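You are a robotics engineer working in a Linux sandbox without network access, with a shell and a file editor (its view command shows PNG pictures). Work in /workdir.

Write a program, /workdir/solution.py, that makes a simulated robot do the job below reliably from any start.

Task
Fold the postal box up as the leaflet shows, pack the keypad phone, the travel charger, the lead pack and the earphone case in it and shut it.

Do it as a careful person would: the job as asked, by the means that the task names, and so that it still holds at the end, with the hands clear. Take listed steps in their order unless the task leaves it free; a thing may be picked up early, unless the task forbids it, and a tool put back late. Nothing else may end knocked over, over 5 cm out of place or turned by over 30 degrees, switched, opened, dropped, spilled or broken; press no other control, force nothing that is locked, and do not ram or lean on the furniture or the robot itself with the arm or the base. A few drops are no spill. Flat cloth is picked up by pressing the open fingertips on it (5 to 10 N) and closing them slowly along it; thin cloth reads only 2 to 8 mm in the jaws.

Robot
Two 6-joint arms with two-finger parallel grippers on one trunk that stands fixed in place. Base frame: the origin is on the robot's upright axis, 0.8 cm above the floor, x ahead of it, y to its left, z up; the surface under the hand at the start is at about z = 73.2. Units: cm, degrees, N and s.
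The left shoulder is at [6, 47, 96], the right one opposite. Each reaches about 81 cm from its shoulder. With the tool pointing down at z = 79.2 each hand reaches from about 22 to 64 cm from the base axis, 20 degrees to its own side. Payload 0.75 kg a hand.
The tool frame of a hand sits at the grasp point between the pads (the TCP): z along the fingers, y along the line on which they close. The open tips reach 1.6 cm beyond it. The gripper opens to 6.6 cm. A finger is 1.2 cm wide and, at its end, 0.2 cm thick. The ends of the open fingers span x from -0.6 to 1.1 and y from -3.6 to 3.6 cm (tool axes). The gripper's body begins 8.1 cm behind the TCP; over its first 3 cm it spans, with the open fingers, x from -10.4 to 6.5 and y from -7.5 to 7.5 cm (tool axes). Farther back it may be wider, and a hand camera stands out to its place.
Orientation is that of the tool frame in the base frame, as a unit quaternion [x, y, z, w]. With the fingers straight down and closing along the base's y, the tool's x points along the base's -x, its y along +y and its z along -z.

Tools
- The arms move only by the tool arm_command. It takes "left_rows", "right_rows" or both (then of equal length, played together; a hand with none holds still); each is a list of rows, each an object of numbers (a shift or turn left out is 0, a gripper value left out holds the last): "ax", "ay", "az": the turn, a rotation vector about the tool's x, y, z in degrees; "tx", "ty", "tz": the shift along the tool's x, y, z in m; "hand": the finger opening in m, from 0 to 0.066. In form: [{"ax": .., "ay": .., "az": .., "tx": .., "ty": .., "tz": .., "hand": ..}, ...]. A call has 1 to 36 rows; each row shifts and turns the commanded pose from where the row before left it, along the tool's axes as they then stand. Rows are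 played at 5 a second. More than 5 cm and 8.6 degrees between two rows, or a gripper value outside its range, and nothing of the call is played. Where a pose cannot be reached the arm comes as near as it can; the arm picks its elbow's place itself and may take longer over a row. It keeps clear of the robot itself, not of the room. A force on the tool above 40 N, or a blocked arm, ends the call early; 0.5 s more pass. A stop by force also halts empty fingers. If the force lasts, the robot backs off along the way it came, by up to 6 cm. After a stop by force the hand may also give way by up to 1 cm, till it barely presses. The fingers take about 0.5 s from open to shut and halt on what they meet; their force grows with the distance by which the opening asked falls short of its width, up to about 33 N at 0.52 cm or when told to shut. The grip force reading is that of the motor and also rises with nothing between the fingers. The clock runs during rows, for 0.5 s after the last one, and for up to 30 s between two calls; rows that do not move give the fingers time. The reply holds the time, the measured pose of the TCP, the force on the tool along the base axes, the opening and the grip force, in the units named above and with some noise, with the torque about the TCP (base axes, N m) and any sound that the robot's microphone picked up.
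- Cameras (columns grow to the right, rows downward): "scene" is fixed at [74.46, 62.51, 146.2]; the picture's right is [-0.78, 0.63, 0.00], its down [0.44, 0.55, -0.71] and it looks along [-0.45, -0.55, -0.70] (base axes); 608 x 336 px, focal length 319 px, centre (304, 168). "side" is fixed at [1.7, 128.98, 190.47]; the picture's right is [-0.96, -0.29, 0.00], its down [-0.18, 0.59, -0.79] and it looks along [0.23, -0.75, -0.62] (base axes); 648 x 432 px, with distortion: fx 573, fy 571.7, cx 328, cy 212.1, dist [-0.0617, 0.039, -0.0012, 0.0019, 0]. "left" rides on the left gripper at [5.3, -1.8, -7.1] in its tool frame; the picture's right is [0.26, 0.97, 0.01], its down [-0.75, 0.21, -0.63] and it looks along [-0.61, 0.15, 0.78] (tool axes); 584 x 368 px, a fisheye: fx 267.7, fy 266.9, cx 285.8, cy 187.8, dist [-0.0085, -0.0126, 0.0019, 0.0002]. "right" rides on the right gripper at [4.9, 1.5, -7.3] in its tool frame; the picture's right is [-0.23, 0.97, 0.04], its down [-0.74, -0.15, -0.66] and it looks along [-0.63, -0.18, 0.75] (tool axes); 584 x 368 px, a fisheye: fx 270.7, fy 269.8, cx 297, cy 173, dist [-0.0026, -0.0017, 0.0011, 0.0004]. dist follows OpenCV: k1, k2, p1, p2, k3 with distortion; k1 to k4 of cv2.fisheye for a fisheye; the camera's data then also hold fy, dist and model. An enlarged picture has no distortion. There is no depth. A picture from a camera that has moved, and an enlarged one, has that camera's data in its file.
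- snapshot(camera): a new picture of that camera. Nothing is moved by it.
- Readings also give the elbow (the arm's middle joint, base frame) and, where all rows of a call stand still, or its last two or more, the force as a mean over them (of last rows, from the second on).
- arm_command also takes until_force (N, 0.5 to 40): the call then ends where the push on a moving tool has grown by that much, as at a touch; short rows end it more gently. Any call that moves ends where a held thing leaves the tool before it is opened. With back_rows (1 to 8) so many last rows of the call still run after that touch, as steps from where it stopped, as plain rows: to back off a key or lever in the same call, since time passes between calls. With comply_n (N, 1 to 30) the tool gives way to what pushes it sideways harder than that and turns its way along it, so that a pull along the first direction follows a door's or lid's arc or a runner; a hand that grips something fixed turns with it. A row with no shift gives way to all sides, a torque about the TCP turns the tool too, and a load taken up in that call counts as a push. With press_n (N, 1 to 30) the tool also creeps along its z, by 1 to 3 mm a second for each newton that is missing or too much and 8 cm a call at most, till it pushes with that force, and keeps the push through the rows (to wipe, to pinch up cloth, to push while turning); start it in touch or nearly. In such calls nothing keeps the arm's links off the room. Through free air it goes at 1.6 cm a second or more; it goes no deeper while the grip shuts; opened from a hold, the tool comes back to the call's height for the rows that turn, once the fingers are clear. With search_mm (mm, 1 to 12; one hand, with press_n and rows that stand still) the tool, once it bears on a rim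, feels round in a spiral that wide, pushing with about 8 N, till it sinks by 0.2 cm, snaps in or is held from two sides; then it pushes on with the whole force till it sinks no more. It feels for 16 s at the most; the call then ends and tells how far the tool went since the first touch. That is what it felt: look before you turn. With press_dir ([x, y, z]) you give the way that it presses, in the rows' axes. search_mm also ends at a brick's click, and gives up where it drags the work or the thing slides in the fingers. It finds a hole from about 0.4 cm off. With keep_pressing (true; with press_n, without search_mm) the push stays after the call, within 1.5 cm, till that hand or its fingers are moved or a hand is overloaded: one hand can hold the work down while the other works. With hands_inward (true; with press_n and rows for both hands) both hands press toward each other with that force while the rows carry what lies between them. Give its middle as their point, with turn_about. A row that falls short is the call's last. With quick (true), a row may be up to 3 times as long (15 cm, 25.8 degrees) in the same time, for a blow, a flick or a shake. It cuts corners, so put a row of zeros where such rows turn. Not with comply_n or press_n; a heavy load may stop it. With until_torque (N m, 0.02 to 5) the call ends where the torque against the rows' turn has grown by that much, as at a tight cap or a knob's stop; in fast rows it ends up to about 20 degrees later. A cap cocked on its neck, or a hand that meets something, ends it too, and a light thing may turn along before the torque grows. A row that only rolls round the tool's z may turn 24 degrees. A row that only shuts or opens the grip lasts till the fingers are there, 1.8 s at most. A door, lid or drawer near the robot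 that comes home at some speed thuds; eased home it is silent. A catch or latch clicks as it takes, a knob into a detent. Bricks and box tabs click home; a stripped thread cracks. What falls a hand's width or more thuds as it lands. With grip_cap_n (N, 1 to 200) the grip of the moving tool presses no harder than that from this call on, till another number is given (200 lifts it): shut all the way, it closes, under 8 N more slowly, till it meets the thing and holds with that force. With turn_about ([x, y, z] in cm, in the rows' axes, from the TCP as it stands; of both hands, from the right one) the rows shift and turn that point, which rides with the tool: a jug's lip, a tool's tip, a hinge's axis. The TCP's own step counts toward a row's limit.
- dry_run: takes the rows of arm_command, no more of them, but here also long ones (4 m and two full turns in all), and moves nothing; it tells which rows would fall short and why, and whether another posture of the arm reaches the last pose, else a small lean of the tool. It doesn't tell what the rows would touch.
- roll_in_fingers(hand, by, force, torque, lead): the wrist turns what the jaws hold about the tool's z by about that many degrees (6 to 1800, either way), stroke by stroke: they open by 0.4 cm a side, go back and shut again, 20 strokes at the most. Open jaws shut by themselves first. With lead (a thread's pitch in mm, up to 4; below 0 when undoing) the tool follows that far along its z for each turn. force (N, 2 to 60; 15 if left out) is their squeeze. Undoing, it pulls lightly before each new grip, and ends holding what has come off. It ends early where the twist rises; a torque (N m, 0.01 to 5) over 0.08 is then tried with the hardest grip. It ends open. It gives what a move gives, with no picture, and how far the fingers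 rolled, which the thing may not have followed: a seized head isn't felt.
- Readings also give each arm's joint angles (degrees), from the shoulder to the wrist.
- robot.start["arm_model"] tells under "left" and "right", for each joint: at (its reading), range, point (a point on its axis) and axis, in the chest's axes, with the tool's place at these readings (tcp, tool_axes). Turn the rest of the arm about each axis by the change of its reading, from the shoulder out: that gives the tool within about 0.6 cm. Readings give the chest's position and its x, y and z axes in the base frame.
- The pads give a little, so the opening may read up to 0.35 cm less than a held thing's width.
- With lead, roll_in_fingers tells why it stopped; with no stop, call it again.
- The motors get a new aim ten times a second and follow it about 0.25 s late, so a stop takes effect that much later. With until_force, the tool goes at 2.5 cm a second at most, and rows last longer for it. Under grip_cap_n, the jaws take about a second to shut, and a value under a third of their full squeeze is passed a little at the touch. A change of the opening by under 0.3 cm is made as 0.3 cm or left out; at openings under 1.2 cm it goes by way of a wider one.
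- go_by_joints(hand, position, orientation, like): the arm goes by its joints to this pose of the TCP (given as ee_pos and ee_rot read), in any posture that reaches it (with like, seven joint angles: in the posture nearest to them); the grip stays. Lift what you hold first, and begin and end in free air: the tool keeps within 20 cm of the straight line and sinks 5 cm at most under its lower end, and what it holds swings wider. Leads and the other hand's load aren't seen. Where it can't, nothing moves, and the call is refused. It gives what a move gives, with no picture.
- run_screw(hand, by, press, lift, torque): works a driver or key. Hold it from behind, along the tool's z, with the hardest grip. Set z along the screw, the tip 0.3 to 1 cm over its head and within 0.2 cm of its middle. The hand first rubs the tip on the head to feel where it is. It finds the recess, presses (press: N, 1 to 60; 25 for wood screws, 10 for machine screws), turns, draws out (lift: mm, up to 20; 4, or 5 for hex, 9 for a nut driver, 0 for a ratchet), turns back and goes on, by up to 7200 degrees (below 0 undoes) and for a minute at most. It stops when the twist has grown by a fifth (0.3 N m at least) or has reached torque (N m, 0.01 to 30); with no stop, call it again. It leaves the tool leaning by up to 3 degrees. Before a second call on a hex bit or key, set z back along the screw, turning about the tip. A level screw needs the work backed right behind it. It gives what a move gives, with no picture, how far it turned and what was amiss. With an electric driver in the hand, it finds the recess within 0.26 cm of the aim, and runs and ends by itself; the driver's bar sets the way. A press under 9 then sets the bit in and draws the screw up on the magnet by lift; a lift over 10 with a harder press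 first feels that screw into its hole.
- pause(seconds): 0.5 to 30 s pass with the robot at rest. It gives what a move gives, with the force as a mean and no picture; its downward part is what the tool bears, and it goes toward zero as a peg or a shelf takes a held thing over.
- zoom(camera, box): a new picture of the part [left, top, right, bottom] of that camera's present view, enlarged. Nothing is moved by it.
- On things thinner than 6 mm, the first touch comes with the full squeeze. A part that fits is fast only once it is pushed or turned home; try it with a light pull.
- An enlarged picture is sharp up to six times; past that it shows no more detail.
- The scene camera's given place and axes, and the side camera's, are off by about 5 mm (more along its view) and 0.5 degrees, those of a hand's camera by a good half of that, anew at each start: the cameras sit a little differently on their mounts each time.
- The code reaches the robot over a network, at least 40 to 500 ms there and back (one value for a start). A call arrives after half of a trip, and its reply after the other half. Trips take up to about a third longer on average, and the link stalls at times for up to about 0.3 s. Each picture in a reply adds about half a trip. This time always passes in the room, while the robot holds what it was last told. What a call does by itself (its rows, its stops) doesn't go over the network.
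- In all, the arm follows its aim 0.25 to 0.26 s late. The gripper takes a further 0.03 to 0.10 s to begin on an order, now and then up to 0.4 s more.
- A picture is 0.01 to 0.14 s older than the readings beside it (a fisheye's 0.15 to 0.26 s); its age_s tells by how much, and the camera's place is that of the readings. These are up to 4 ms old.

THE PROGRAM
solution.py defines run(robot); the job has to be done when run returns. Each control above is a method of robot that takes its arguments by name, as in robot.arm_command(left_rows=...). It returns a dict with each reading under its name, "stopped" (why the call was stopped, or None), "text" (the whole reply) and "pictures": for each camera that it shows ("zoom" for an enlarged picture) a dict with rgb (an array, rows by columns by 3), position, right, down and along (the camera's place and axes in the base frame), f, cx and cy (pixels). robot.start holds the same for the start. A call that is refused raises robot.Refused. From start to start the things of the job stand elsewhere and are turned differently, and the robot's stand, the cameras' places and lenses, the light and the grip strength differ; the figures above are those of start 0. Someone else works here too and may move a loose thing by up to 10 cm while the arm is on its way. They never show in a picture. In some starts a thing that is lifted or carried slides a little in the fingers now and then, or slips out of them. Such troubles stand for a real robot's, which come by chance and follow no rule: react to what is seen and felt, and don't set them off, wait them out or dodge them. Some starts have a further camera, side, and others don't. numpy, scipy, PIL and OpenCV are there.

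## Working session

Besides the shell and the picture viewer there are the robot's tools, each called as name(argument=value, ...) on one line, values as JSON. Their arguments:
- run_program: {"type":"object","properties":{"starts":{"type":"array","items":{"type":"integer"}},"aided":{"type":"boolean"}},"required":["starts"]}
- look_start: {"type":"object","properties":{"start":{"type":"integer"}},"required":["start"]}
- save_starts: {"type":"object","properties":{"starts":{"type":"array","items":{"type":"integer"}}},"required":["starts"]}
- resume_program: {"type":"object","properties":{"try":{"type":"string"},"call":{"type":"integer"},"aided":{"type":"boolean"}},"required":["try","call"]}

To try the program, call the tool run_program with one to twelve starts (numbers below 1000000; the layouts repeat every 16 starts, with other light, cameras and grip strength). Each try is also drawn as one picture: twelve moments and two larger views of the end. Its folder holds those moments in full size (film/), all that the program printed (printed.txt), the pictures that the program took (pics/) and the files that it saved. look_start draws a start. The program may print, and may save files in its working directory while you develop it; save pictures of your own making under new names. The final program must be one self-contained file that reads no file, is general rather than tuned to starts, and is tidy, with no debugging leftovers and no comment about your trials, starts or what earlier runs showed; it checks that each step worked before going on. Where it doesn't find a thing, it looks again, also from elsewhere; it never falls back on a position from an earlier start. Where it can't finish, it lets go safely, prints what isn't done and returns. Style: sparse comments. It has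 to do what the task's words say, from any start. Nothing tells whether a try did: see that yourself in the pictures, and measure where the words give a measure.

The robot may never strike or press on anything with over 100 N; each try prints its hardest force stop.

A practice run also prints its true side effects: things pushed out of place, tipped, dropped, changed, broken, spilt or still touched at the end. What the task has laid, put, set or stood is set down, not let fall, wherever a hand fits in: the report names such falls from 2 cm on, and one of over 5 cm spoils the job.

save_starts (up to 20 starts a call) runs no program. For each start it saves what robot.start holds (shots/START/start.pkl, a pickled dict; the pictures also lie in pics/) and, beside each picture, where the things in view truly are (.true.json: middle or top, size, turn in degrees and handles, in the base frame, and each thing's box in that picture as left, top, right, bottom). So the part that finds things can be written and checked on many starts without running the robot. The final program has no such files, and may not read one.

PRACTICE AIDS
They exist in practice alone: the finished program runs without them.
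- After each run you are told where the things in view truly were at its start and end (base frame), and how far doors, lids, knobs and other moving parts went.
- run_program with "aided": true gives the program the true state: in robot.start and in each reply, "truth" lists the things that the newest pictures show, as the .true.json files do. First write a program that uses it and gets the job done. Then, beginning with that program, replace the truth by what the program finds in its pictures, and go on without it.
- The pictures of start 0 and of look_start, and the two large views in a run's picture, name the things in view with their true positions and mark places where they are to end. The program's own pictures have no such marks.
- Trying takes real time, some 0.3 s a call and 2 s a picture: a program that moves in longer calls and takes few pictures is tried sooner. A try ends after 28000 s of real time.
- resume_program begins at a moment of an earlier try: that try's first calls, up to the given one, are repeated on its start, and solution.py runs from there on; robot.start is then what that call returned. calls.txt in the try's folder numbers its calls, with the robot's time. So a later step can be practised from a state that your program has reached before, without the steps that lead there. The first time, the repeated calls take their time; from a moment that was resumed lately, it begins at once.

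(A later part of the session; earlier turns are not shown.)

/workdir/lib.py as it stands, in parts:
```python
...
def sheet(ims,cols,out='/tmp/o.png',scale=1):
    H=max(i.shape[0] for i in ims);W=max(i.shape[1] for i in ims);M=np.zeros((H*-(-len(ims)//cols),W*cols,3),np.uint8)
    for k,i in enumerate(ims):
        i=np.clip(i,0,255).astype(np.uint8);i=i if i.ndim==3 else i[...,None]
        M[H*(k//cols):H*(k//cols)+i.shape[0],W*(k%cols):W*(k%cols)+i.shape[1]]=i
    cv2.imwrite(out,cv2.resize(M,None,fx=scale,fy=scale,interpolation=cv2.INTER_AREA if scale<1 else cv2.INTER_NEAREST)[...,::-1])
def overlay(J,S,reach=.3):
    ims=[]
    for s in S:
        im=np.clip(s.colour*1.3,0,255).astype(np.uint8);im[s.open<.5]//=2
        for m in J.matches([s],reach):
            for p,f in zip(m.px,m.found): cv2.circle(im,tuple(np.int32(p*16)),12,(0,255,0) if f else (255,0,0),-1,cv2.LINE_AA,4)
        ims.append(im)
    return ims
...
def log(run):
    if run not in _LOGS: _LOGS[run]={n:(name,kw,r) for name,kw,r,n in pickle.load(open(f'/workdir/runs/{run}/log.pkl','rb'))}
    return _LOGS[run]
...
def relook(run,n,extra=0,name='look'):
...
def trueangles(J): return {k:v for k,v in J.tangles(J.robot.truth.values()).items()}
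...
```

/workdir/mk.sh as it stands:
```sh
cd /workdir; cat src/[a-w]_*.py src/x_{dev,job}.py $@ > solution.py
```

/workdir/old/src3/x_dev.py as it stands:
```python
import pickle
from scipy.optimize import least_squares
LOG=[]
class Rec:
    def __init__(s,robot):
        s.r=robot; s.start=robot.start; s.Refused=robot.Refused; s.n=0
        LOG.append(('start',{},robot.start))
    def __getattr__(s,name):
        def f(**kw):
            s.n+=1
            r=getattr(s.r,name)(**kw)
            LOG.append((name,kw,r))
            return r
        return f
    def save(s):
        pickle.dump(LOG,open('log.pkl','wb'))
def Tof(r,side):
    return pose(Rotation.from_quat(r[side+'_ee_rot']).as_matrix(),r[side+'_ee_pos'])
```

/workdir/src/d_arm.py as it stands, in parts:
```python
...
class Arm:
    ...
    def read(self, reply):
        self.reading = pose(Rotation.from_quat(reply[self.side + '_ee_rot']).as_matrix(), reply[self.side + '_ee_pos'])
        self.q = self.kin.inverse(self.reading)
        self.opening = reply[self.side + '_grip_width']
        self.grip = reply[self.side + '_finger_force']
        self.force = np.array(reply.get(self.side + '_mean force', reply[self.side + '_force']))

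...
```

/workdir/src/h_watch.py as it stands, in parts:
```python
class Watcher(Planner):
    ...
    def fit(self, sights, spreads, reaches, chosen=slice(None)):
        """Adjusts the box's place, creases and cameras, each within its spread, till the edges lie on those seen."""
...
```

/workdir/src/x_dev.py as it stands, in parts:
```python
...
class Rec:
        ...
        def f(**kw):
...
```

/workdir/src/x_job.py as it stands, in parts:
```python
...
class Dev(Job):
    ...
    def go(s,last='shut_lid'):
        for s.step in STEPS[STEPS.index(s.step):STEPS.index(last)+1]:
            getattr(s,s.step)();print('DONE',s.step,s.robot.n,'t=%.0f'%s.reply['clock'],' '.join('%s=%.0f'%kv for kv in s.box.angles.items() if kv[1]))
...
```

```bash
cd /workdir; cat src/h_x_survey.py src/h_y_handle.py; cat src/x_dev.py src/x_job.py
```

```text
TENT_WIDTH, TENT_DEPTH, TENT_HEIGHT = 42.4, 19.3, 26.5


class Surveyor(Watcher):
    """Gets to know the table, and uses the flat blank as a target for measuring the arms' and cameras' errors."""

    def balance(self, sights, pts, tint, ranks):
        """Takes the colour cast out of each camera by the darker or the brighter of these points."""
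        for camera in {sight.camera for sight in sights}:
            seen = np.vstack([sample(sight.rgb, sight.pixels(pts))[sight.sees(pts, [PLATFORM])]
                              for sight in sights if sight.camera is camera])
            if len(seen) > 40:
                low, high = np.percentile(seen.sum(1), ranks)
                gains = tint / (np.median(seen[(seen.sum(1) >= low) & (seen.sum(1) <= high)], 0) + 1)
                camera.gains = gains / gains.mean()
        for sight in sights:
            sight.develop()

    def calibrate(self, sights, reaches):
        self.fit(sights, {'place': np.array([5, 5, 2, 10]), **{sight.camera: sight.camera.SPREAD for sight in sights}}, reaches)
        self.table = self.box.place[2, 3] - HALF
        return self.agreement(sights)

    def find_blank(self, sights):
        def attempt(place):
            self.box.place = place
            for sight in sights:
                sight.camera.errors = 0 * sight.camera.SPREAD
            self.balance(sights, apply(place, FACES.point), CARD_TINT, (40, 85))
            return self.calibrate(sights, (4, 4, 3, 2, 1.5, 1, 0.6, 0.4))

        self.box = Box(shift(42, 0, self.table))
        self.balance(sights, block(np.arange(28, 62, 2), np.arange(-48, 49, 2), [self.table]), np.array([0.97, 1, 1.03]), (10, 40))
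        return attempt(max(self.guesses(sights, 25, [(yaw - 50, yaw, yaw + 50) for yaw in range(0, 360, 90)]), key=attempt))

    def find_leaflet(self, sights):
        """The leaflet is a white tent that stands on the dark mat."""
        across = np.linspace(-0.48, 0.48, 15) * TENT_WIDTH
        face = np.array([(t * TENT_DEPTH / 2, y, t * TENT_HEIGHT) for t in (0.03, 0.1, 0.3, 0.6) for y in across])
        around = np.vstack([block((-1, -3), across, [0]), block((0, 2, 4), np.r_[across[[0, -1]] * 1.1, across[[0, -1]] * 1.2], [0])])
        masks = [sight.softened(2 * sight.pale + sight.card - 1, 0.7, (60, 0, self.table)) for sight in sights]

        def place(p):
            return shift(p.x, p.y, self.table) @ turn(Z, p.yaw)

        def cost(p):
            return sum(sign * sample(mask, sight.pixels(apply(place(p), pts))).sum(1)
                       for sight, mask in zip(sights, masks) for sign, pts in ((-1, face), (1.5, around)))

        foot = place(min((self.search(cost, dict(x=(45, 62, 85), y=(-30, 0, 30), yaw=(-40, 0, 40))) for _ in range(3)), key=lambda p: p.score))
        self.fixtures = [prism(rectangle(inset, TENT_DEPTH - inset, -TENT_WIDTH / 2, TENT_WIDTH / 2), -1, top * TENT_HEIGHT) @ inv(foot)
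                         for inset, top in ((0, 0.3), (2.9, 0.63), (6, 1))]

    def plan_view(self, sights, masks):
        """For each square centimetre of the table's plane, the share of the pictures in which a mask holds."""
        grid = block(np.arange(110), np.arange(-80, 80), [self.table])
        seen = np.array([sight.sees(grid, self.fixtures + [PLATFORM]) for sight in sights])
        marked = np.array([sample(mask, sight.pixels(grid)) for sight, mask in zip(sights, masks)])
        return grid, np.float32((marked * seen).sum(0) / (seen.sum(0) + 0.1))

    def find_top(self, sights):
        """The table has a wooden rim round its mat."""
        grid, wood = self.plan_view(sights, [sight.card for sight in sights])
        wood = cv2.GaussianBlur((wood * (distance(self.box.solids(None, self.box.place), grid) > 1)).reshape(110, -1).T, (0, 0), 1.5)
        along = np.linspace(-0.48, 0.48, 40)
        ring = np.vstack([block((-0.5, 0.5), along, [0]), block(along[::2], (-0.5, 0.5), [0])])

        def line(p, ring, margin):
            return apply(shift(p.x, p.y) @ turn(Z, p.yaw), ring * vec(p.depth + margin, p.width + margin, 0)[..., None, :])[..., :2]

        def cost(p):
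            return (sample(wood, line(p, ring, -11) - grid[0, :2]) - sample(wood, line(p, ring, -2) - grid[0, :2])).sum(1)

        ranges = dict(x=(40, 58, 75), y=(-20, 0, 20), yaw=(-25, 0, 25), depth=(62, 70, 78), width=(108, 120, 132))
        best = min((self.search(cost, ranges, 50) for _ in range(4)), key=lambda p: p.score)
        self.top = line(best, vec(*rectangle(-0.5, 0.5, -0.5, 0.5).T, 0), 0)

    def find_item(self, name, sights):
        """Notes the thing where most of these pictures agree that it lies."""
        others = self.things(self.items.get(name))
        hiding = self.fixtures + [PLATFORM] + self.box.solids(None, self.box.place)
        found = [(weight, item) for sight in sights for weight, item in sight.spot(name, self.table, self.top, hiding)
                 if name != 'travel charger' or distance(others, item.place[:3, 3]) > 0]

        def support(entry):
            return entry[0] + sum(weight for weight, item in found if gap(item.place, entry[1].place)[0] < 1.5)

        if found:
            self.items[name] = max(found, key=support)[1]
        return bool(found)

    def find_clutter(self, sights):
        grid, taken = self.plan_view(sights, [sight.card + sight.pale for sight in sights])
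        known = self.fixtures + self.things() + self.box.solids(None, self.box.place)
        for hull in clumps(grid[(taken > 0.7) & (distance(known, grid) > 4) & (outside_by(self.top, grid) < -4), :2], 1):
            place, length, width = enclosing(hull, self.table)
            if width > 3:
                self.fixtures.append(prism(rectangle(-length, length, -width, width) / 2, -1, 12) @ inv(place))

    def viewpoints(self, arm, target, near, far, slant=52, count=1000):
        """Free poses, as joint angles, from which the hand's camera has the target just beyond the fingers."""
        draw = self.random.uniform
        R = rot(Z, draw(-180, 180, count)) @ rot(X, slant * draw(0, 1, count) ** 0.7) @ rot(Z, draw(-180, 180, count)) @ DOWN
        T = pose(R, target + draw(-3, 3, (count, 3)) * (1, 1, 0)) @ shift(z=-draw(near, far, count)) @ turn(X, -12) @ inv(arm.camera)
        cost, q = self.hand_cost(arm, T, WIDE, self.box.solids(None, self.box.place), room=4)
        other, balls = self.other(arm), arm.balls(q, WIDE)
        cost += self.crowding(balls, other.balls(other.aim, other.opening)) + short_of(-T[:, 2, 2], 0.45)
        cost += short_of(distance(self.fixtures + [PLATFORM], balls[0][:, :-7]) - balls[1][:-7], 3).max(1)
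        return q[cost == 0]

    def look_from(self, arm, q):
        self.travel(arm, arm.true_pose(q), WIDE, rest=2)
        return self.snap(arm)

    def tour(self, arm, count=12):
        """Pictures of the blank with the joints in as many different positions as may be."""
        options = self.viewpoints(arm, apply(self.box.place, 7.5 * Y) + 8 * arm.sign * Y, 24, 36)
        chosen, sights = [arm.aim], []
        for _ in range(count):
            chosen.append(options[norm((options[:, None] - chosen) / options.std(0)).min(1).argmax()])
        while len(chosen) > 1:
            chosen = sorted(chosen[1:], key=lambda q: gap(arm.goal, arm.true_pose(q))[1] + np.abs(q - arm.aim).max())
            sights.append(self.look_from(arm, chosen[0]))
        self.park(arm)
        return sights

    def peek(self, target, near, far, slant=52):
        """A picture of the target by a free hand."""
        options = [(arm, q) for arm in self.arms if not arm.engaged for q in self.viewpoints(arm, target, near, far, slant)[:3]]
        return [self.look_from(*min(options, key=lambda option: np.abs(option[1] - option[0].aim).max()))] if options else []

    def overview(self):
        return [self.snap(camera) for camera in self.stands + self.arms]

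    def close_ups(self):
        corners = apply(self.box.place, self.box.corners())
        return [self.enlarge(stand, np.vstack([corners, corners + 5 * Z])) for stand in self.stands]

    def survey(self):
        sights = [Sight(self.robot.start['pictures'][camera.side], camera, self.arms) for camera in self.stands + self.arms]
        for _ in range(3):
            self.find_blank(sights)
            self.find_leaflet(sights)
            for arm in self.arms:
                self.park(arm)
            first = self.close_ups() + self.overview()
            self.find_blank(first)
            toured = [sight for arm in self.arms for sight in self.tour(arm)]
            sights = self.overview()
            self.balance(first + toured + sights, apply(self.box.place, FACES.point), CARD_TINT, (40, 85))
            self.calibrate(first + toured + sights, (2.5, 2, 1.5, 1, 0.6, 0.4, 0.25))
            if min(map(self.agreement, (first, toured, sights))) > 0.65:
                break
        else:
            raise Failed('the blank is not to be found')
        self.find_top(toured + sights)
        for name in ITEMS:
            if not self.find_item(name, toured + sights):
                self.locate(name)
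        self.find_clutter(toured + sights)

    def look(self, loose=()):
        sights = self.close_ups() + [self.snap(arm) for arm in self.arms]
        for _ in range(3):
            if self.measure(sights, loose):
                break
            more = self.peek(apply(self.box.place, self.box.crease(loose[0].names[0])[:3, 3]), 16, 28)
            if not more:
                break
            sights += more

    def locate(self, name):
        """Looks at a thing from close above, and all over the table where it is not there."""
        for attempt in range(12):
            if name in self.items and self.find_item(name, self.peek(self.items[name].place[:3, 3], 19, 28, 22 + 4 * attempt)):
                return self.items[name]
            if attempt and not self.find_item(name, self.overview()):
                self.find_item(name, self.peek(vec(45, (35, -35, 12, -12)[attempt % 4], self.table), 28, 38))
        raise Failed(f'the {name} is not to be found')


FREE = np.zeros(6)


class Handler(Surveyor):
    """Brings a hand to its work, and takes the things from one place to another."""

    def hover(self, arm, T, opening):
        self.travel(arm, self.box.place @ T @ shift(z=-7), opening)

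    def descend(self, arm, T, short=1.2):
        self.move(arm, self.box.place @ T @ shift(z=-short))
        self.settle(arm)
        self.move(arm, self.box.place @ T, step=short / 3)
        arm.engaged = True

    def withdraw(self, arm, opening=None):
        if not arm.engaged:
            return
        if arm.push.any():
            self.move(arm, arm.goal, FREE)
        if opening is not None:
            self.jaws(arm, opening, grip_cap_n=200)
        self.move(arm, arm.goal @ shift(z=[-1.5, -7]), step=1.6)
        arm.engaged, arm.bias = False, FREE

    def pick(self, p, item):
        arm, frame = p.arm, inv(self.box.place)
        T = item.place @ Put.grip(p)
        self.travel(arm, T @ shift(3, 0, -11), WIDE, rest=2)
        if self.find_item(item.name, [self.snap(arm)]) and gap(item.place, self.items[item.name].place)[0] > 1.2:
            raise Failed(f'the {item.name} has moved')
        self.move(arm, shift(z=6) @ T)
        self.descend(arm, frame @ shift(z=item.size[2] - 1.3) @ T, 1.8)
        if (arm.pose - arm.goal)[2, 3] > 0.45:
            raise Failed(f'the fingers do not get round the {item.name}')
        self.move(arm, T, step=0.4)
        self.jaws(arm, 0, rest=5, grip_cap_n=9)
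        if abs(arm.opening - ITEMS[item.name][0][1]) > 1.2:
            raise Failed(f'the {item.name} is not in the jaws')
        arm.load = self.items[item.name]

    def flight(self, item, target):
        """The thing's places on its way, each just high enough."""
        places = np.array([blend(item.place, target, t) for t in np.linspace(0, 1, 25)])
        card = apply(self.box.place, self.box.points())
        off, tops = outside_by(item.outline(), apply(inv(places), card)), card[:, 2] - self.table
        heights = np.maximum(np.where(off < 3.5, tops + 1.3, 3.3), np.where(off < 9, tops - 5, 0)).max(1)
        return shift(z=heights) @ places

    def transfer(self, p, item, target):
        arm, grip = p.arm, Put.grip(p)
        self.park(self.other(arm))
        try:
            self.pick(p, item)
            path = self.flight(item, target) @ grip
            ends = arm.joints(path[[0, -1]])
            path[:, :3, :3] = self.unwound(arm, path, ends)
            self.move(arm, shift(z=0.8) @ arm.goal, step=0.4)
            self.move(arm, path, step=1.6, angle=7)
            self.settle(arm)
            if arm.opening < item.size[1] - 2:
                raise Failed(f'the {item.name} has slipped out')
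            self.move(arm, shift(z=[2.5, 0.6]) @ target @ grip, step=1)
            self.settle(arm, 0.2, 1)
            self.move(arm, shift(z=-0.1) @ target @ grip, step=0.25)
            self.jaws(arm, arm.opening + 0.7, rest=2)
        finally:
            if arm.load:
                spot = arm.pose @ inv(grip)
                arm.load.place = shift(*spot[:2, 3], self.table) @ turn(Z, heading(spot))
            self.let_go(arm)

    def unwound(self, arm, path, ends):
        """The turns along a path, the long way round where the wrist cannot go the short one."""
        options = [rot(Z, np.linspace(0, extra, len(path))) @ path[:, :3, :3] for extra in (0, 360, -360)]
        return min(options, key=lambda R: np.abs(np.diff(arm.joints(pose(R, path[:, :3, 3])), axis=0)).sum())

    def let_go(self, arm):
        """Sets down what the hand still holds, and lifts the fingers clear."""
        held, arm.load = arm.load and arm.asked == 0 and arm.opening > 1, None
        if held:
            self.move(arm, shift(z=self.table + 2.2 - arm.goal[2, 3]) @ arm.goal, step=0.5)
        if arm.engaged:
            self.jaws(arm, arm.asked or arm.opening + 1, grip_cap_n=200)
            self.move(arm, shift(z=[2.5, 8]) @ arm.goal, step=1.2)
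        arm.engaged, arm.bias = False, FREE

    def set_aside(self, name, taken):
        """Moves a thing away from the points that the work will take up."""
        item, options = self.locate(name), []
        radius, others = item.size[0] / 2, self.things(self.items[name]) + self.fixtures

        def place(p):
            return shift(p.dx, p.dy) @ item.place @ turn(Z, p.yaw)

        def cost(arm, p):
            middle = place(p)[:, :3, 3]
            free = np.minimum(norm(middle[:, None, :2] - taken[:, :2]).min(1) - 2, distance(others, middle))
            return (short_of(np.minimum(free, -outside_by(self.top, middle)), radius + 3) +
                    sum(self.grasp_cost(arm, item, T @ Put.grip(p), self.box.place) for T in (item.place, place(p))))

        for arm in self.arms:
            options.append(self.search(lambda p: cost(arm, p), dict(dx=(-30, 0, 30), dy=(-40, 0, 40), yaw=(-90, 0, 90), **Put.ranges), 30))
            options[-1].arm = arm
        p = min(options, key=lambda best: best.score)
        if p.fault < 3:
            self.transfer(p, item, place(p))
import pickle
LOG=[]
def _slim(r): return {**r,'pictures':{k:{a:b for a,b in v.items() if a!='rgb'} for k,v in r.get('pictures',{}).items()}}
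class Rec:
    def __init__(s,robot):
        s.r=robot; s.start=robot.start; s.Refused=robot.Refused; s.n=0; s.truth={}
        LOG.append(('start',{},_slim(robot.start),0))
    def __getattr__(s,name):
        def f(**kw):
            s.n+=1
            r=getattr(s.r,name)(**kw)
            LOG.append((name,kw,_slim(r),s.n))
            if name=='arm_command':
                s.truth={}
                for l in r['text'].split('\n'):
                    if 'short by' in l or 'thud' in l or 'crack' in l: print('  TEXT',s.n,l[:10],l[-90:])
            s.truth.update({t['name']:t for t in r.get('truth',[])})
            return r
        return f
    def save(s):
        pickle.dump(LOG,open('log.pkl','wb'))
import io, time, traceback, glob
def show(p): return ' '.join(f'{k.replace("hold_","h")}={v:.1f}' if k!='arm' else v.side for k,v in vars(p).items())
def tname(k):
    n=k.replace('postal box ','').replace('lid ','').replace('wall top','rim').replace(' wall','')
    if n.startswith('left '): n=n[5:]+'-'
    if n.startswith('right '): n=n[6:]+'+'
    return n
class _P(pickle.Pickler):
    def persistent_id(s,o):
        if isinstance(o,type) and globals().get(o.__name__) is o and o.__module__==Rec.__module__: return o.__name__
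class _U(pickle.Unpickler):
    def persistent_load(s,n): return globals()[n]
STEPS='survey raise_sides turn_in_ears roll_front_wall fold_lid_edges raise_back_wall pack shut_lid'.split()
class Dev(Job):
    verbose=1;watch=();off=np.eye(4);step='survey'
    def dump(s,name):
        r=s.robot;s.n=r.n;s.robot=None;rep=s.reply;s.reply={k:v for k,v in rep.items() if k!='pictures'}
        for c in s.stands: c.view.rgb=None
        _P(open(name+'.ck','wb')).dump(s.__dict__);s.robot=r
    def ck(s,name):
        s.dump(str(s.robot.n));print('CK',s.robot.n,name,'t=%.0f'%s.reply['clock'],flush=True)
    @classmethod
    def load(c,robot,f):
        s=c.__new__(c);s.__dict__=_U(open('/workdir/runs/'+f+'.ck','rb')).load();s.robot=robot;robot.n=s.n
        return s
    def attempt(s,work,move):
        s.ck(type(move).__name__+' '+(getattr(move,'name','') or move.item.name)+' '+str(getattr(move,'to','')));super().attempt(work,move)
    def prepare(s,move):
        p=super().prepare(move);print(' plan',show(p));return p
    def place_for(s,move):
        T,p=super().place_for(move);print(' place',s.box.place[:2,3].round(1),heading(s.box.place).round(),'->',T[:2,3].round(1),heading(T).round(),'fault %.1f'%p.fault);return T,p
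    def transfer(s,p,item,target):
        print(' transfer',s.robot.n,item.name,item.place[:2,3].round(1),'->',target[:2,3].round(1),show(p));super().transfer(p,item,target)
    def locate(s,name):
        n=s.robot.n;it=super().locate(name);t=s.robot.truth.get(name)
        if t: print('  item',s.robot.n,name,'calls',s.robot.n-n,'err',(apply(s.off,t['centre'])-it.place[:3,3])[:2].round(1),round(wrap(heading(it.place)-90-t['yaw'],180)),(it.size[1::-1]-t['size'][:2]).round(1),'box',apply(inv(s.box.place),it.place[:3,3])[:2].round(1),'tilt',t['tilt'])
        return it
    def tangles(s,T): return {tname(t['name']):t['now'] for t in T if 'now' in t and t['name'].startswith('postal')}
    def tplace(s):
        b=s.robot.truth.get('postal box');return b and [s.off@shift(*b['centre'])@turn(Z,b['yaw']),b['tilt']]
    def survey(s):
        super().survey();T=s.tplace()
        if T: s.off=s.box.place@inv(T[0]);print('survey',s.robot.n,(s.box.place-T[0])[:3,3].round(2))
    def note(s,arm,stage,more=0):
        A=s.tangles(s.reply.get('truth',[]));e=s.box.place[:3,:3].T@(arm.pose[:3,3]-arm.goal[:3,3]);T=s.tplace()
        bb=' box %s %d %s'%((inv(s.box.place)@T[0])[:3,3].round(1),round(heading(inv(s.box.place)@T[0])),T[1]) if T else ''
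        print('    .',s.robot.n,' '.join('%s %.0f/%.0f'%(k,v,A.get(k,np.nan)) for k,v in (stage.bent or {}).items()),'flap %.0f'%A.get('flap',np.nan) if s.step=='shut_lid' else '','e',e.round(1),'w',arm.opening,'m%.1f'%more,bb,'CLICK'*bool(s.heard and s.step=='roll_front_wall'))
    def look(s,loose=()):
        s.loose=loose;s.dump('look%d'%s.robot.n);super().look(loose)
    def measure(s,sights,loose):
        ok=super().measure(sights,loose);A=s.tangles(s.robot.truth.values());T=s.tplace();E=s.box.angles
        D=inv(s.box.place)@T[0] if T else np.eye(4)
        bad=[k for k in A if abs(A[k]-E[k])>4]
        print('  look',s.robot.n,s.box.place[:2,3].round(1),heading(s.box.place).round(),'d%.2f'%norm(D[:2,3]),'ag%.2f'%s.agreement(sights),'' if ok else 'UNSURE',' '.join('%s=%.0f/%.0f'%(k,E[k],A.get(k,np.nan))+'!'*(k in bad) for k in dict.fromkeys([*(n for g in loose for n in g.names),*bad])))
        return ok
    def go(s,last='shut_lid'):
        for s.step in STEPS[STEPS.index(s.step):STEPS.index(last)+1]:
            getattr(s,s.step)();print('DONE',s.step,s.robot.n,'t=%.0f'%s.reply['clock'],' '.join('%s=%.0f'%kv for kv in s.box.angles.items() if kv[1]))
def run(robot):
    import sys
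    robot=Rec(robot);so=sys.stdout;sys.stdout=open('dev.txt','w')
    try: main(robot)
    except Exception: traceback.print_exc(limit=-2,file=so);traceback.print_exc(limit=-4,file=sys.stdout)
    finally: robot.save();sys.stdout.close();sys.stdout=so
```

```bash
cd /workdir; cat lib.py dv.sh nt.sh ed.py fake.py; ls runs | tail -20; ls runs/073_start24; ls runs/073_start24/pics | wc -l; ls runs/073_start24/pics | tail -5
```

```text
import glob,json,pickle,sys,time,os
for _f in sorted(glob.glob('/workdir/src/[a-w]_*.py'))+['/workdir/src/x_dev.py','/workdir/src/x_job.py']: exec(compile(open(_f).read(),_f,'exec'))
np.set_printoptions(precision=2,suppress=True,linewidth=200)
STARTS=sorted(int(d.split('/')[-1]) for d in glob.glob('/workdir/shots/*'))
def start(s): return pickle.load(open(f'/workdir/shots/{s}/start.pkl','rb'))
def truth(s):
    D={}
    for f in glob.glob(f'/workdir/shots/{s}/pics/000_*.true.json'):
        T=json.load(open(f));D.update({t['name']:t for t in (T if isinstance(T,list) else T['things'])})
    return D
def sheet(ims,cols,out='/tmp/o.png',scale=1):
    H=max(i.shape[0] for i in ims);W=max(i.shape[1] for i in ims);M=np.zeros((H*-(-len(ims)//cols),W*cols,3),np.uint8)
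    for k,i in enumerate(ims):
        i=np.clip(i,0,255).astype(np.uint8);i=i if i.ndim==3 else i[...,None]
        M[H*(k//cols):H*(k//cols)+i.shape[0],W*(k%cols):W*(k%cols)+i.shape[1]]=i
    cv2.imwrite(out,cv2.resize(M,None,fx=scale,fy=scale,interpolation=cv2.INTER_AREA if scale<1 else cv2.INTER_NEAREST)[...,::-1])
def overlay(J,S,reach=.3):
    ims=[]
    for s in S:
        im=np.clip(s.colour*1.3,0,255).astype(np.uint8);im[s.open<.5]//=2
        for m in J.matches([s],reach):
            for p,f in zip(m.px,m.found): cv2.circle(im,tuple(np.int32(p*16)),12,(0,255,0) if f else (255,0,0),-1,cv2.LINE_AA,4)
        ims.append(im)
    return ims
class _R:
    class Refused(Exception): pass
_LOGS={}
def log(run):
    if run not in _LOGS: _LOGS[run]={n:(name,kw,r) for name,kw,r,n in pickle.load(open(f'/workdir/runs/{run}/log.pkl','rb'))}
    return _LOGS[run]
def looks(run): return sorted(int(f.split('look')[-1][:-3]) for f in glob.glob(f'/workdir/runs/{run}/look*.ck'))
def sight(J,run,n):
    name,kw,r=log(run)[n];k,pic=list(r['pictures'].items())[0]
    pic=dict(pic,rgb=cv2.imread(f'/workdir/runs/{run}/pics/{n:03d}_{k}.png')[...,::-1])
    J.robot.truth.update({t['name']:t for t in r.get('truth',[])});J.robot.n=n
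    return Sight(pic,{c.side:c for c in J.stands+J.arms}[kw['camera']],J.arms)
def relook(run,n,extra=0,name='look'):
    r=_R();J=Dev.load(r,f'{run}/{name}{n}');L=log(run);r.truth={t['name']:t for t in L[n][2].get('truth',[])};S=[]
    while n+1 in L:
        n+=1
        if L[n][0] in('zoom','snapshot'): S.append(sight(J,run,n))
        elif extra and L[n+1][0]=='snapshot':
            extra-=1
            for a in J.arms: a.read(L[n][2])
        else: break
    return J,S
def trueangles(J): return {k:v for k,v in J.tangles(J.robot.truth.values()).items()}
def crop(s,im,pt,r,size=400):
    c=s.pixels(pt);h=r*s.f[0]/norm(pt-s.T[:3,3]);k=size/2/h
    return cv2.warpAffine(im,np.array([[k,0,size/2-k*c[0]],[0,k,size/2-k*c[1]]]),(size,size),flags=cv2.INTER_CUBIC)
grep -v '^    \.' /workdir/runs/$1/dev.txt | sed 's/ plan .*fault/ plan fault/; s/ score.*\(left\|right\)/ \1/' | cut -c1-${2:-170}
awk -v a=$2 -v b=$3 '/^ plan/{pl=$0} ($1=="."||$1=="look") && $2>=a && $2<=b {if(pl!=""){print pl;pl=""} print}' /workdir/runs/$1/dev.txt | tr -s ' ' | cut -c1-${4:-200}
def sub(f,a,b):
    f='/workdir/src/'+f; s=open(f).read(); assert s.count(a)==1,(f,s.count(a),a); open(f,'w').write(s.replace(a,b))
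def between(f,a,b,new):
    f='/workdir/src/'+f; s=open(f).read(); i=s.index(a); j=s.index(b,i+1) if b else len(s); open(f,'w').write(s[:i]+new+s[j:])
# offline planning test: python fake.py START...  (ideal arms, no contacts, no pictures)
import sys,pickle,os,numpy as np,traceback,time,json,glob
os.makedirs('/tmp/fk',exist_ok=True);os.chdir('/tmp/fk')
sys.path.insert(0,'/workdir');import solution as S
exec(open('/workdir/old/x_world.py').read(),S.__dict__)
class Fake:
    class Refused(Exception): pass
    def __init__(s,st): s.start=pickle.load(open(f'/workdir/shots/{st}/start.pkl','rb'));s.n=0;s.truth={};s.st=st
class F(S.Dev):
    rows=0
    def send(self,tracks,rest=0,**o):
        self.robot.n+=1
        for arm,track in tracks.items():
            od=arm.divided([arm.order(*step) for step in track]);self.rows+=len(od)
            for row in arm.rows(od,len(od)): assert np.isfinite(list(row.values())).all()
            Q=np.array([arm.q]+[t[0] for t in track]);lo,hi=arm.kin.limits.T
            if np.abs(np.diff(Q,axis=0)).max()>30 or (Q[1:]<lo-1).any() or (Q[1:]>hi+1).any(): print('   LIMIT',[f.name for f in traceback.extract_stack()[-5:-1]],np.abs(np.diff(Q,axis=0)).max().round(),np.maximum(lo-Q,Q-hi).max(0).clip(0).round())
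            arm.q=arm.aim;arm.opening=4.4 if o.get('grip_cap_n')==9 or arm.load and arm.asked==0 else arm.asked
    def dump(s,n): pass
    def look(s,loose=None):
        for k in [n for g in loose or () for n in g.names]:
            s.box.angles[k]=max(s.box.angles[k],S.set_after(s.lastbent.get(k,0))+(3 if k[:4] in('wing','side') else 0),63*(loose[0].low==83))
    def note(s,arm,stage,more=0):
        for k,v in (stage.bent or {}).items(): s.lastbent[k]=max(s.lastbent.get(k,0),v)
        s.heard='click'
    def overview(s): return []
    def snap(s,c): return None
    def find_item(s,n,x): return True
    def locate(s,n): return s.items[n]
    def survey(s):
        s.lastbent={};S.world(s,s.robot.st);a,b=s.top[:2];d=S.unit(b-a);m=a+d*(0-a[1])/d[1];n=np.array([-d[1],d[0]]);s.top=np.array([m-d*58,m+d*58,m+d*58+n*70,m-d*58+n*70])
        for f in glob.glob(f'/workdir/shots/{s.robot.st}/pics/000_*.true.json'):
            T=json.load(open(f))
            for t in T if isinstance(T,list) else T['things']:
                if t['name'] in S.ITEMS: s.items[t['name']]=S.Item(t['name'],S.shift(*t['centre'][:2],s.table)@S.turn(S.Z,t['yaw']+90),[t['size'][i] for i in (1,0,2)])
        for a in s.arms: s.park(a)
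for st in sys.argv[1:]:
    t0=time.time();print('=====',st);J=F(Fake(int(st)))
    try: J.go()
    except Exception: traceback.print_exc(limit=-3,file=sys.stdout)
    print('END',st,J.step,'cpu %.0f'%(time.time()-t0),'calls',J.robot.n,'rows',J.rows,flush=True)
072_start17
072_start19
072_start21
072_start22
072_start24
072_start28
072_start31
072_start36
073_start19
073_start22
073_start24
073_start28
074_start18
074_start22
074_start28
075_start18
075_start22
075_start28
076_start22
076_start28
149.ck
291.ck
322.ck
352.ck
378.ck
428.ck
459.ck
491.ck
523.ck
64.ck
calls.txt
dev.txt
film
film.png
log.pkl
look111.ck
look122.ck
look145.ck
look214.ck
look228.ck
look240.ck
look253.ck
look265.ck
look287.ck
look298.ck
look312.ck
look329.ck
look344.ck
look359.ck
look374.ck
look384.ck
look398.ck
look409.ck
look424.ck
look435.ck
look449.ck
look466.ck
look481.ck
look498.ck
look513.ck
look530.ck
look544.ck
look79.ck
look88.ck
look99.ck
pics
printed.txt
solution.py
406
596_right.png
598_right.json
598_right.png
600_left.json
600_left.png
```

```bash
cd /workdir; cat > /tmp/m.py <<'E'
def main(robot): Dev(robot).go()
E
bash mk.sh /tmp/m.py; ls runs/073_start24/pics | grep png | tr '\n' ' ' | cut -c1-3500; echo; python - <<'E'
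exec(open('/workdir/lib.py').read())
L=log('073_start24')
print([(n,list(L[n][2]['pictures'])) for n in L if L[n][2]['pictures']][:400].__repr__().replace("'","").replace(' ','')[:3500])
E
```

```text
000_left.png 000_right.png 000_scene.png 000_side.png 004_zoom.png 005_zoom.png 006_scene.png 007_side.png 008_left.png 009_right.png 012_left.png 014_left.png 017_left.png 019_left.png 022_left.png 024_left.png 027_left.png 029_left.png 033_left.png 036_left.png 039_left.png 041_left.png 045_right.png 048_right.png 050_right.png 053_right.png 055_right.png 058_right.png 062_right.png 065_right.png 067_right.png 070_right.png 072_right.png 074_right.png 077_scene.png 078_side.png 079_left.png 080_right.png 081_scene.png 082_side.png 083_left.png 084_right.png 098_zoom.png 099_zoom.png 100_left.png 101_right.png 108_zoom.png 109_zoom.png 110_left.png 111_right.png 121_zoom.png 122_zoom.png 123_left.png 124_right.png 134_zoom.png 135_zoom.png 136_left.png 137_right.png 146_zoom.png 147_zoom.png 148_left.png 149_right.png 172_zoom.png 173_zoom.png 174_left.png 175_right.png 176_scene.png 177_side.png 178_left.png 179_right.png 181_right.png 183_right.png 184_scene.png 185_side.png 186_left.png 187_right.png 189_right.png 191_right.png 192_scene.png 193_side.png 194_left.png 195_right.png 197_right.png 200_right.png 221_right.png 225_right.png 245_zoom.png 246_zoom.png 247_left.png 248_right.png 260_zoom.png 261_zoom.png 262_left.png 263_right.png 273_zoom.png 274_zoom.png 275_left.png 276_right.png 287_zoom.png 288_zoom.png 289_left.png 290_right.png 300_zoom.png 301_zoom.png 302_left.png 303_right.png 323_zoom.png 324_zoom.png 325_left.png 326_right.png 335_zoom.png 336_zoom.png 337_left.png 338_right.png 350_zoom.png 351_zoom.png 352_left.png 353_right.png 355_left.png 357_left.png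 359_left.png 368_zoom.png 369_zoom.png 370_left.png 371_right.png 384_zoom.png 385_zoom.png 386_left.png 387_right.png 389_left.png 391_left.png 399_zoom.png 400_zoom.png 401_left.png 402_right.png 415_zoom.png 416_zoom.png 417_left.png 418_right.png 419_scene.png 420_side.png 421_left.png 422_right.png 425_zoom.png 426_zoom.png 427_left.png 428_right.png 439_zoom.png 440_zoom.png 441_left.png 442_right.png 451_zoom.png 452_zoom.png 453_left.png 454_right.png 466_zoom.png 467_zoom.png 468_left.png 469_right.png 478_zoom.png 479_zoom.png 480_left.png 481_right.png 492_zoom.png 493_zoom.png 494_left.png 495_right.png 497_right.png 499_left.png 502_right.png 510_zoom.png 511_zoom.png 512_left.png 513_right.png 525_zoom.png 526_zoom.png 527_left.png 528_right.png 531_left.png 533_right.png 535_right.png 543_zoom.png 544_zoom.png 545_left.png 546_right.png 559_zoom.png 560_zoom.png 561_left.png 562_right.png 564_right.png 566_left.png 568_left.png 576_zoom.png 577_zoom.png 578_left.png 579_right.png 591_zoom.png 592_zoom.png 593_left.png 594_right.png 596_right.png 598_right.png 600_left.png 

[(0,[scene,right,left,side]),(3,[zoom]),(4,[zoom]),(5,[scene]),(6,[side]),(7,[left]),(8,[right]),(10,[left]),(12,[left]),(14,[left]),(16,[left]),(18,[left]),(20,[left]),(22,[left]),(24,[left]),(27,[left]),(29,[left]),(31,[left]),(33,[left]),(36,[right]),(38,[right]),(40,[right]),(42,[right]),(44,[right]),(46,[right]),(49,[right]),(51,[right]),(53,[right]),(55,[right]),(57,[right]),(59,[right]),(61,[scene]),(62,[side]),(63,[left]),(64,[right]),(65,[scene]),(66,[side]),(67,[left]),(68,[right]),(80,[zoom]),(81,[zoom]),(82,[left]),(83,[right]),(89,[zoom]),(90,[zoom]),(91,[left]),(92,[right]),(100,[zoom]),(101,[zoom]),(102,[left]),(103,[right]),(112,[zoom]),(113,[zoom]),(114,[left]),(115,[right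]),(123,[zoom]),(124,[zoom]),(125,[left]),(126,[right]),(146,[zoom]),(147,[zoom]),(148,[left]),(149,[right]),(150,[scene]),(151,[side]),(152,[left]),(153,[right]),(155,[right]),(157,[right]),(158,[scene]),(159,[side]),(160,[left]),(161,[right]),(163,[right]),(165,[right]),(166,[scene]),(167,[side]),(168,[left]),(169,[right]),(171,[right]),(174,[right]),(193,[right]),(196,[right]),(215,[zoom]),(216,[zoom]),(217,[left]),(218,[right]),(229,[zoom]),(230,[zoom]),(231,[left]),(232,[right]),(241,[zoom]),(242,[zoom]),(243,[left]),(244,[right]),(254,[zoom]),(255,[zoom]),(256,[left]),(257,[right]),(266,[zoom]),(267,[zoom]),(268,[left]),(269,[right]),(288,[zoom]),(289,[zoom]),(290,[left]),(291,[right]),(299,[zoom]),(300,[zoom]),(301,[left]),(302,[right]),(313,[zoom]),(314,[zoom]),(315,[left]),(316,[right]),(318,[left]),(320,[left]),(322,[left]),(330,[zoom]),(331,[zoom]),(332,[left]),(333,[right]),(345,[zoom]),(346,[zoom]),(347,[left]),(348,[right]),(350,[left]),(352,[left]),(360,[zoom]),(361,[zoom]),(362,[left]),(363,[right]),(375,[zoom]),(376,[zoom]),(377,[left]),(378,[right]),(379,[scene]),(380,[side]),(381,[left]),(382,[right]),(385,[zoom]),(386,[zoom]),(387,[left]),(388,[right]),(399,[zoom]),(400,[zoom]),(401,[left]),(402,[right]),(410,[zoom]),(411,[zoom]),(412,[left]),(413,[right]),(425,[zoom]),(426,[zoom]),(427,[left]),(428,[right]),(436,[zoom]),(437,[zoom]),(438,[left]),(439,[right]),(450,[zoom]),(451,[zoom]),(452,[left]),(453,[right]),(455,[right]),(457,[left]),(459,[right]),(467,[zoom]),(468,[zoom]),(469,[left]),(470,[right]),(482,[zoom]),(483,[zoom]),(484,[left]),(485,[right]),(487,[left]),(489,[right]),(491,[right]),(499,[zoom]),(500,[zoom]),(501,[left]),(502,[right]),(514,[zoom]),(515,[zoom]),(516,[left]),(517,[right]),(519,[right]),(521,[left]),(523,[left]),(531,[zoom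]),(532,[zoom]),(533,[left]),(534,[right]),(545,[zoom]),(546,[zoom]),(547,[left]),(548,[right]),(550,[right]),(552,[right]),(554,[left])]
```

```bash
cd /workdir; python - <<'E'
s=open('lib.py').read()
s=s.replace("""def sight(J,run,n):""","""def picfile(run,n):
    L=log(run);ns=[k for k in L if k and L[k][2]['pictures']]
    fs=sorted((f for f in glob.glob(f'/workdir/runs/{run}/pics/*.png')),key=lambda f:int(f.split('/')[-1].split('_')[0]))
    return fs[len(fs)-len(ns)+ns.index(n)]
def sight(J,run,n):""")
s=s.replace("cv2.imread(f'/workdir/runs/{run}/pics/{n:03d}_{k}.png')","cv2.imread(picfile(run,n))")
open('lib.py','w').write(s)
E
cat > /tmp/a.py <<'E'
exec(open('/workdir/lib.py').read())
J,S=relook('073_start24',449,0)
A=trueangles(J);print({k:round(v) for k,v in A.items()});print({k:round(v) for k,v in J.box.angles.items()},J.loose)
J.box.angles.update(A)
J.fit(S,{'place':np.array([1,1,.001,3])},(1,.5,.3))
ims=overlay(J,S)
sheet(ims,2)
E
python /tmp/a.py; head -30 runs/073_start24/calls.txt; for r in 073_start22 073_start19 073_start28; do ls runs/$r/pics | grep -c png; python -c "
exec(open('/workdir/lib.py').read())
L=log('$r');print(sum(len(L[k][2]['pictures']) for k in L))"; done
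```

```text
{'front ear+': 88, 'rim': 0, 'inner': 0, 'front': 0, 'back ear-': 81, 'back': 0, 'back ear+': 83, 'side-': 74, 'side+': 80, 'front ear-': 80}
{'base': 0, 'front': 0, 'rim': 0, 'inner': 0, 'back': 0, 'lid': 0, 'flap': 0, 'side+': 79, 'front ear+': 76, 'back ear+': 84, 'wing+': 0, 'side-': 73, 'front ear-': 81, 'back ear-': 82, 'wing-': 0} [Loose(names=['front ear+'], low=-49, high=119)]
1 4.7 s arm_command
2 7.0 s arm_command
3 7.3 s zoom
4 7.7 s zoom
5 8.1 s snapshot
6 8.4 s snapshot
7 8.8 s snapshot
8 9.1 s snapshot
9 14.7 s arm_command
10 14.9 s snapshot
11 18.6 s arm_command
12 18.9 s snapshot
13 22.4 s arm_command
14 22.6 s snapshot
15 26.5 s arm_command
16 26.8 s snapshot
17 29.0 s arm_command
18 29.3 s snapshot
19 33.3 s arm_command
20 33.6 s snapshot
21 36.7 s arm_command
22 36.9 s snapshot
23 40.4 s arm_command
24 40.6 s snapshot
25 48.8 s arm_command
26 53.8 s arm_command
27 54.0 s snapshot
28 57.1 s arm_command
29 57.3 s snapshot
30 61.8 s arm_command
452
452
251
251
509
509
```

View /tmp/o.png

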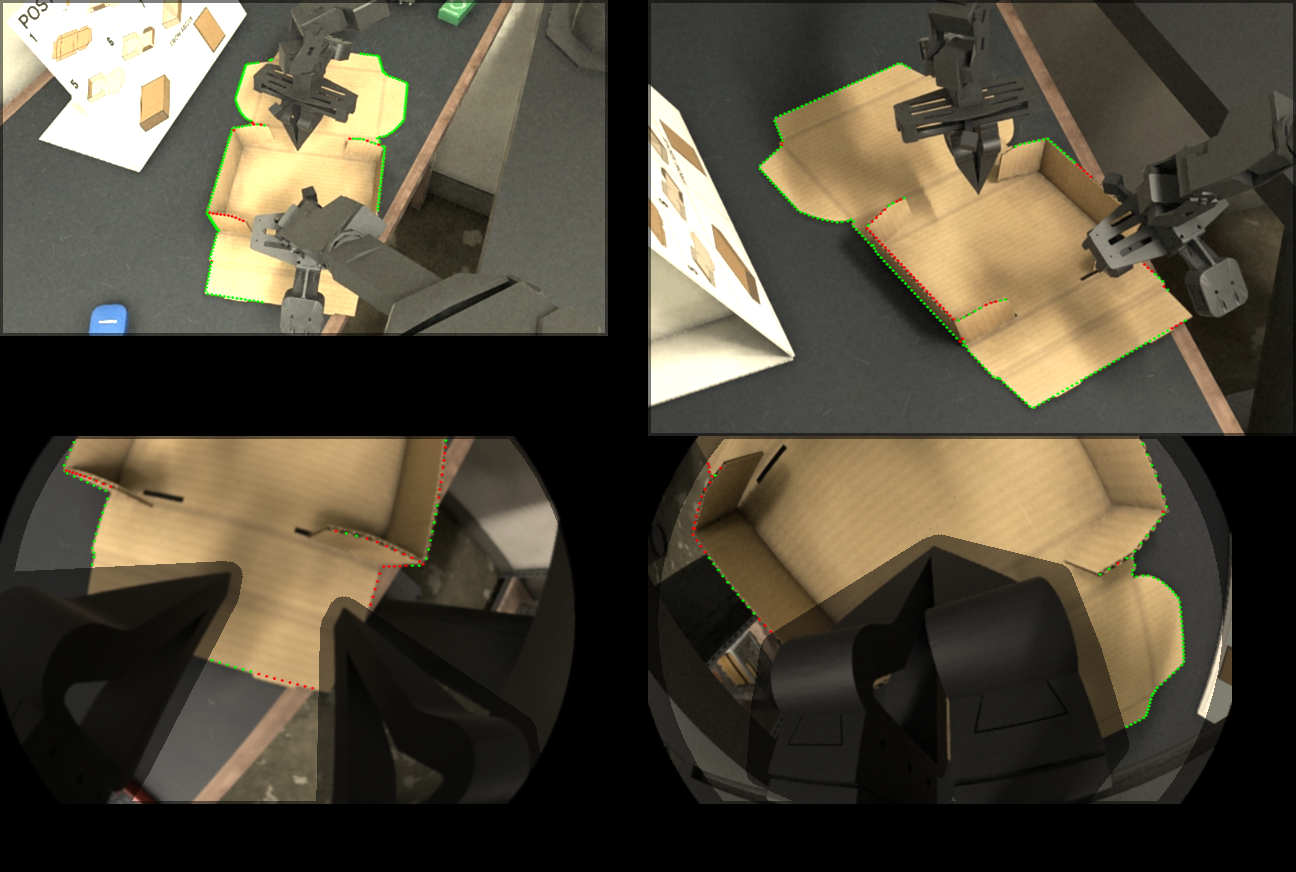

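```bash
cd /workdir; bash dv.sh 073_start22 200 | sed -n '/DONE fold_lid/,$p' | cut -c1-200; python - <<'E'
exec(open('/workdir/lib.py').read())
L=log('073_start22')
for n,(name,kw,r) in L.items():
    if r.get('stopped') and 'left the tool' not in r['stopped']: print(n,r['stopped'][:200],r['right_ee_pos'],r['right_joint angles'],r['right_force'],r['left_ee_pos'],r['left_force'])
E
```

```text
DONE fold_lid_edges 1015 t=1560 front=93 rim=62 inner=111 flap=67 side+=88 front ear+=84 back ear+=80 wing+=92 side-=84 front ear-=85 back ear-=75 wing-=94
CK 1015 Lid back 120 t=1560
 place [46.4 22.6] 162.0 -> [41.4 10.5] -154.0 fault 0.0
  look 1024 [46.4 22.6] 162.0 d0.07 ag0.84  front ear+=84/90! rim=60/83! inner=111/96!
  look 1036 [41.7 10.7] -153.0 d0.12 ag0.86  front ear+=83/90! rim=60/83! inner=111/96!
 plan fault=0.0 right
  look 1047 [41.7 10.6] -153.0 d0.25 ag0.88  inner=111/96! rim=60/83! flap=71/67! front ear+=83/90! front ear-=82/90!
  look 1059 [41.6 10.7] -153.0 d0.09 ag0.83  back=4/4 lid=1/2 inner=111/96! rim=60/83! front ear-=82/90!
  look 1078 [41.6 10.8] -153.0 d0.04 ag0.85  back=7/nan lid=29/28 rim=59/83! inner=111/96! front ear-=82/90!
CK 1078 Lid back 125 t=1669
 plan fault=0.1 right
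  look 1089 [41.5 10.9] -153.0 d0.03 ag0.85  inner=111/96! rim=59/83! front ear-=82/90!
  look 1107 [41.5 10.8] -153.0 d0.05 ag0.84  back=7/8 lid=35/34 rim=58/83! inner=111/96! front ear-=82/90!
CK 1107 Lid back 130 t=1715
 plan fault=0.3 right
  look 1118 [41.6 10.9] -154.0 d0.05 ag0.85  inner=111/96! rim=59/83! front ear+=82/90!
  look 1136 [41.5 10.8] -153.0 d0.09 ag0.86  back=15/nan lid=51/49 rim=57/83! inner=112/96! front ear+=82/90!
CK 1136 Lid back 135 t=1762
 plan fault=0.3 right
trying again: stopped in row 4 (left hand): the force on the tool passed its limit at 40 N (the readings are from after the stop); the commanded pose is now the measured one
  look 1143 [43.7  7.4] -155.0 d0.07 ag0.88  back=13/15 lid=50/nan rim=57/83! inner=112/96! front ear+=82/90! front ear-=82/90!
CK 1143 Lid back 140 t=1778
 plan fault=0.4 right
trying again: stopped in row 3 (left hand): the force on the tool passed its limit at 40 N (the readings are from after the stop); the commanded pose is now the measured one
  look 1152 [45.9  3.7] -156.0 d0.05 ag0.85  back=14/15 lid=47/nan rim=57/83! inner=112/96! front ear-=82/90!
DONE raise_back_wall 1152 t=1794 front=90 rim=57 inner=112 back=14 lid=47 flap=66 side+=88 front ear+=81 back ear+=90 wing+=92 side-=88 front ear-=82 back ear-=87 wing-=92
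  item 1154 earphone case calls 2 err [-0.3  0.1] 1 [-0.1 -0.2] box [25.3 45.6] tilt 0
CK 1154 Put earphone case  t=1803
 plan fault=0.0 right
 transfer 1154 earphone case [ 41.7 -48.2] -> [42.1 -2.1] along=-0.0 pitch=-0.0 spin=0.0 flip=0.0 fault=0.0 right
  look 1179 [45.8  3.4] -157.0 d0.07 ag0.85  rim=57/83! inner=112/96! front ear+=82/90!
  item 1183 earphone case calls 4 err [-0.2  0. ] 0 [-0.6 -0.3] box [6.1 3.5] tilt 0
  item 1185 keypad phone calls 2 err [0.1 0.2] 0 [0.4 0.4] box [  7.4 -37.2] tilt 0
CK 1185 Put keypad phone  t=1859
 place [45.8  3.4] -157.0 -> [43.8  8.8] -154.0 fault 0.0
  look 1194 [45.9  3.4] -157.0 d0.11 ag0.82  rim=57/83! inner=112/96! front ear+=81/90!
  look 1208 [44.1  8.8] -155.0 d0.16 ag0.82  front ear+=81/90! rim=57/83! inner=112/96!
  item 1210 keypad phone calls 2 err [0.1 0.2] 0 [0.3 0.3] box [  6.4 -31.8] tilt 0
 plan fault=0.0 left
 transfer 1210 keypad phone [24.6 34.9] -> [48.7  6.6] along=0.0 pitch=3.9 spin=180.0 flip=0.0 fault=0.0 left
  look 1235 [44.   8.8] -155.0 d0.16 ag0.84  rim=53/83! inner=113/96!
  item 1237 keypad phone calls 2 err [0.2 0.3] 0 [0.3 0.9] box [-2.8  4. ] tilt 0
  item 1239 lead pack calls 2 err [-0.2  0.1] 0 [0.2 0.2] box [19.3 46.3] tilt 0
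CK 1239 Put lead pack  t=1939
 place [44.   8.8] -155.0 -> [42.5 -7. ] -151.0 fault 0.0
  look 1248 [44.1  8.8] -155.0 d0.16 ag0.82  rim=48/83! inner=114/96! front ear+=82/90!
  look 1262 [42.7 -6.9] -151.0 d0.14 ag0.75  front ear+=81/90! rim=47/83! inner=114/96!
trying again: stopped in row 18 (right hand): the arm was blocked; the commanded pose is now the measured one
  look 1267 [42.6 -6.8] -151.0 d0.02 ag0.79  rim=47/83! inner=114/96! front ear+=80/90!
  item 1269 lead pack calls 2 err [-0.3  0. ] 0 [0.2 0.3] box [13.4 31.9] tilt 0
CK 1269 Put lead pack  t=1974
 plan fault=0.0 right
 transfer 1269 lead pack [ 46.4 -41.2] -> [45.2 -2. ] along=0.1 pitch=2.9 spin=0.0 flip=0.0 fault=0.0 right
  look 1293 [42.7 -6.9] -151.0 d0.13 ag0.77  rim=40/83! inner=115/96! front ear+=80/90! front ear-=80/90!
  item 1297 lead pack calls 4 err [-0.2  0.2] 0 [0.2 0.2] box [-4.6 -2.9] tilt 0
Traceback (most recent call last):
  File "solution.py", line 1421, in peek
    return [self.look_from(*min(options, key=lambda option: np.abs(option[1] - option[0].aim).max()))] if options else []
            ~~~~~~~~~~~~~~^^^^^^^^^^^^^^^^^^^^^^^^^^^^^^^^^^^^^^^^^^^^^^^^^^^^^^^^^^^^^^^^^^^^^^^^^^^
  File "solution.py", line 1403, in look_from
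    self.travel(arm, arm.true_pose(q), WIDE, rest=2)
    ~~~~~~~~~~~^^^^^^^^^^^^^^^^^^^^^^^^^^^^^^^^^^^^^
  File "solution.py", line 703, in travel
    self.send({arm: track}, rest)
    ~~~~~~~~~^^^^^^^^^^^^^^^^^^^^
  File "solution.py", line 583, in send
    raise Failed(stop)
<run_path>.Failed: stopped in row 25 (right hand): the arm was blocked; the commanded pose is now the measured one
766 stopped in row 7 (right hand): the force on the tool passed its limit at 40 N (the readings are from after the stop); the commanded pose is now the measured one [40.85, -1.32, 76.66] [50.7, 54.5, 0.0, 59.4, 6.4, 60.1, -89.5] [-3.4, -5.0, 0.9] [47.91, 7.05, 76.37] [-3.2, 2.1, 2.2]
939 stopped in row 2 (left hand): the arm was blocked (hand on something outside); the commanded pose is now the measured one [38.71, -10.88, 76.7] [48.6, 38.7, 0.0, 90.9, -2.7, 44.1, 73.0] [3.7, 4.7, 2.9] [39.5, -4.33, 76.36] [-3.5, 3.6, 2.2]
1139 stopped in row 4 (left hand): the force on the tool passed its limit at 40 N (the readings are from after the stop); the commanded pose is now the measured one [32.25, -36.15, 94.61] [23.3, -10.3, 0.0, 123.9, -1.4, 65.3, -8.1] [2.0, 1.2, 0.5] [44.37, 19.2, 80.45] [-2.4, 0.7, -1.3]
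1148 stopped in row 3 (left hand): the force on the tool passed its limit at 40 N (the readings are from after the stop); the commanded pose is now the measured one [32.25, -36.15, 94.61] [23.3, -10.3, 0.0, 123.9, -1.4, 65.3, -8.1] [1.9, -0.1, 0.0] [43.37, 13.15, 80.83] [2.1, -1.7, 0.3]
1263 stopped in row 18 (right hand): the arm was blocked; the commanded pose is now the measured one [44.57, -46.89, 91.8] [-13.7, 28.2, 0.0, 86.8, 27.7, 95.5, 6.3] [3.5, -1.6, -1.2] [50.09, 6.96, 89.52] [-13.6, 9.2, -2.6]
1306 stopped in row 25 (right hand): the arm was blocked; the commanded pose is now the measured one [42.95, -51.01, 97.44] [-13.3, 24.9, 0.0, 78.2, 14.2, 108.6, -81.9] [1.5, 1.0, -0.8] [28.8, 17.45, 84.82] [-6.5, 5.0, 0.8]
```

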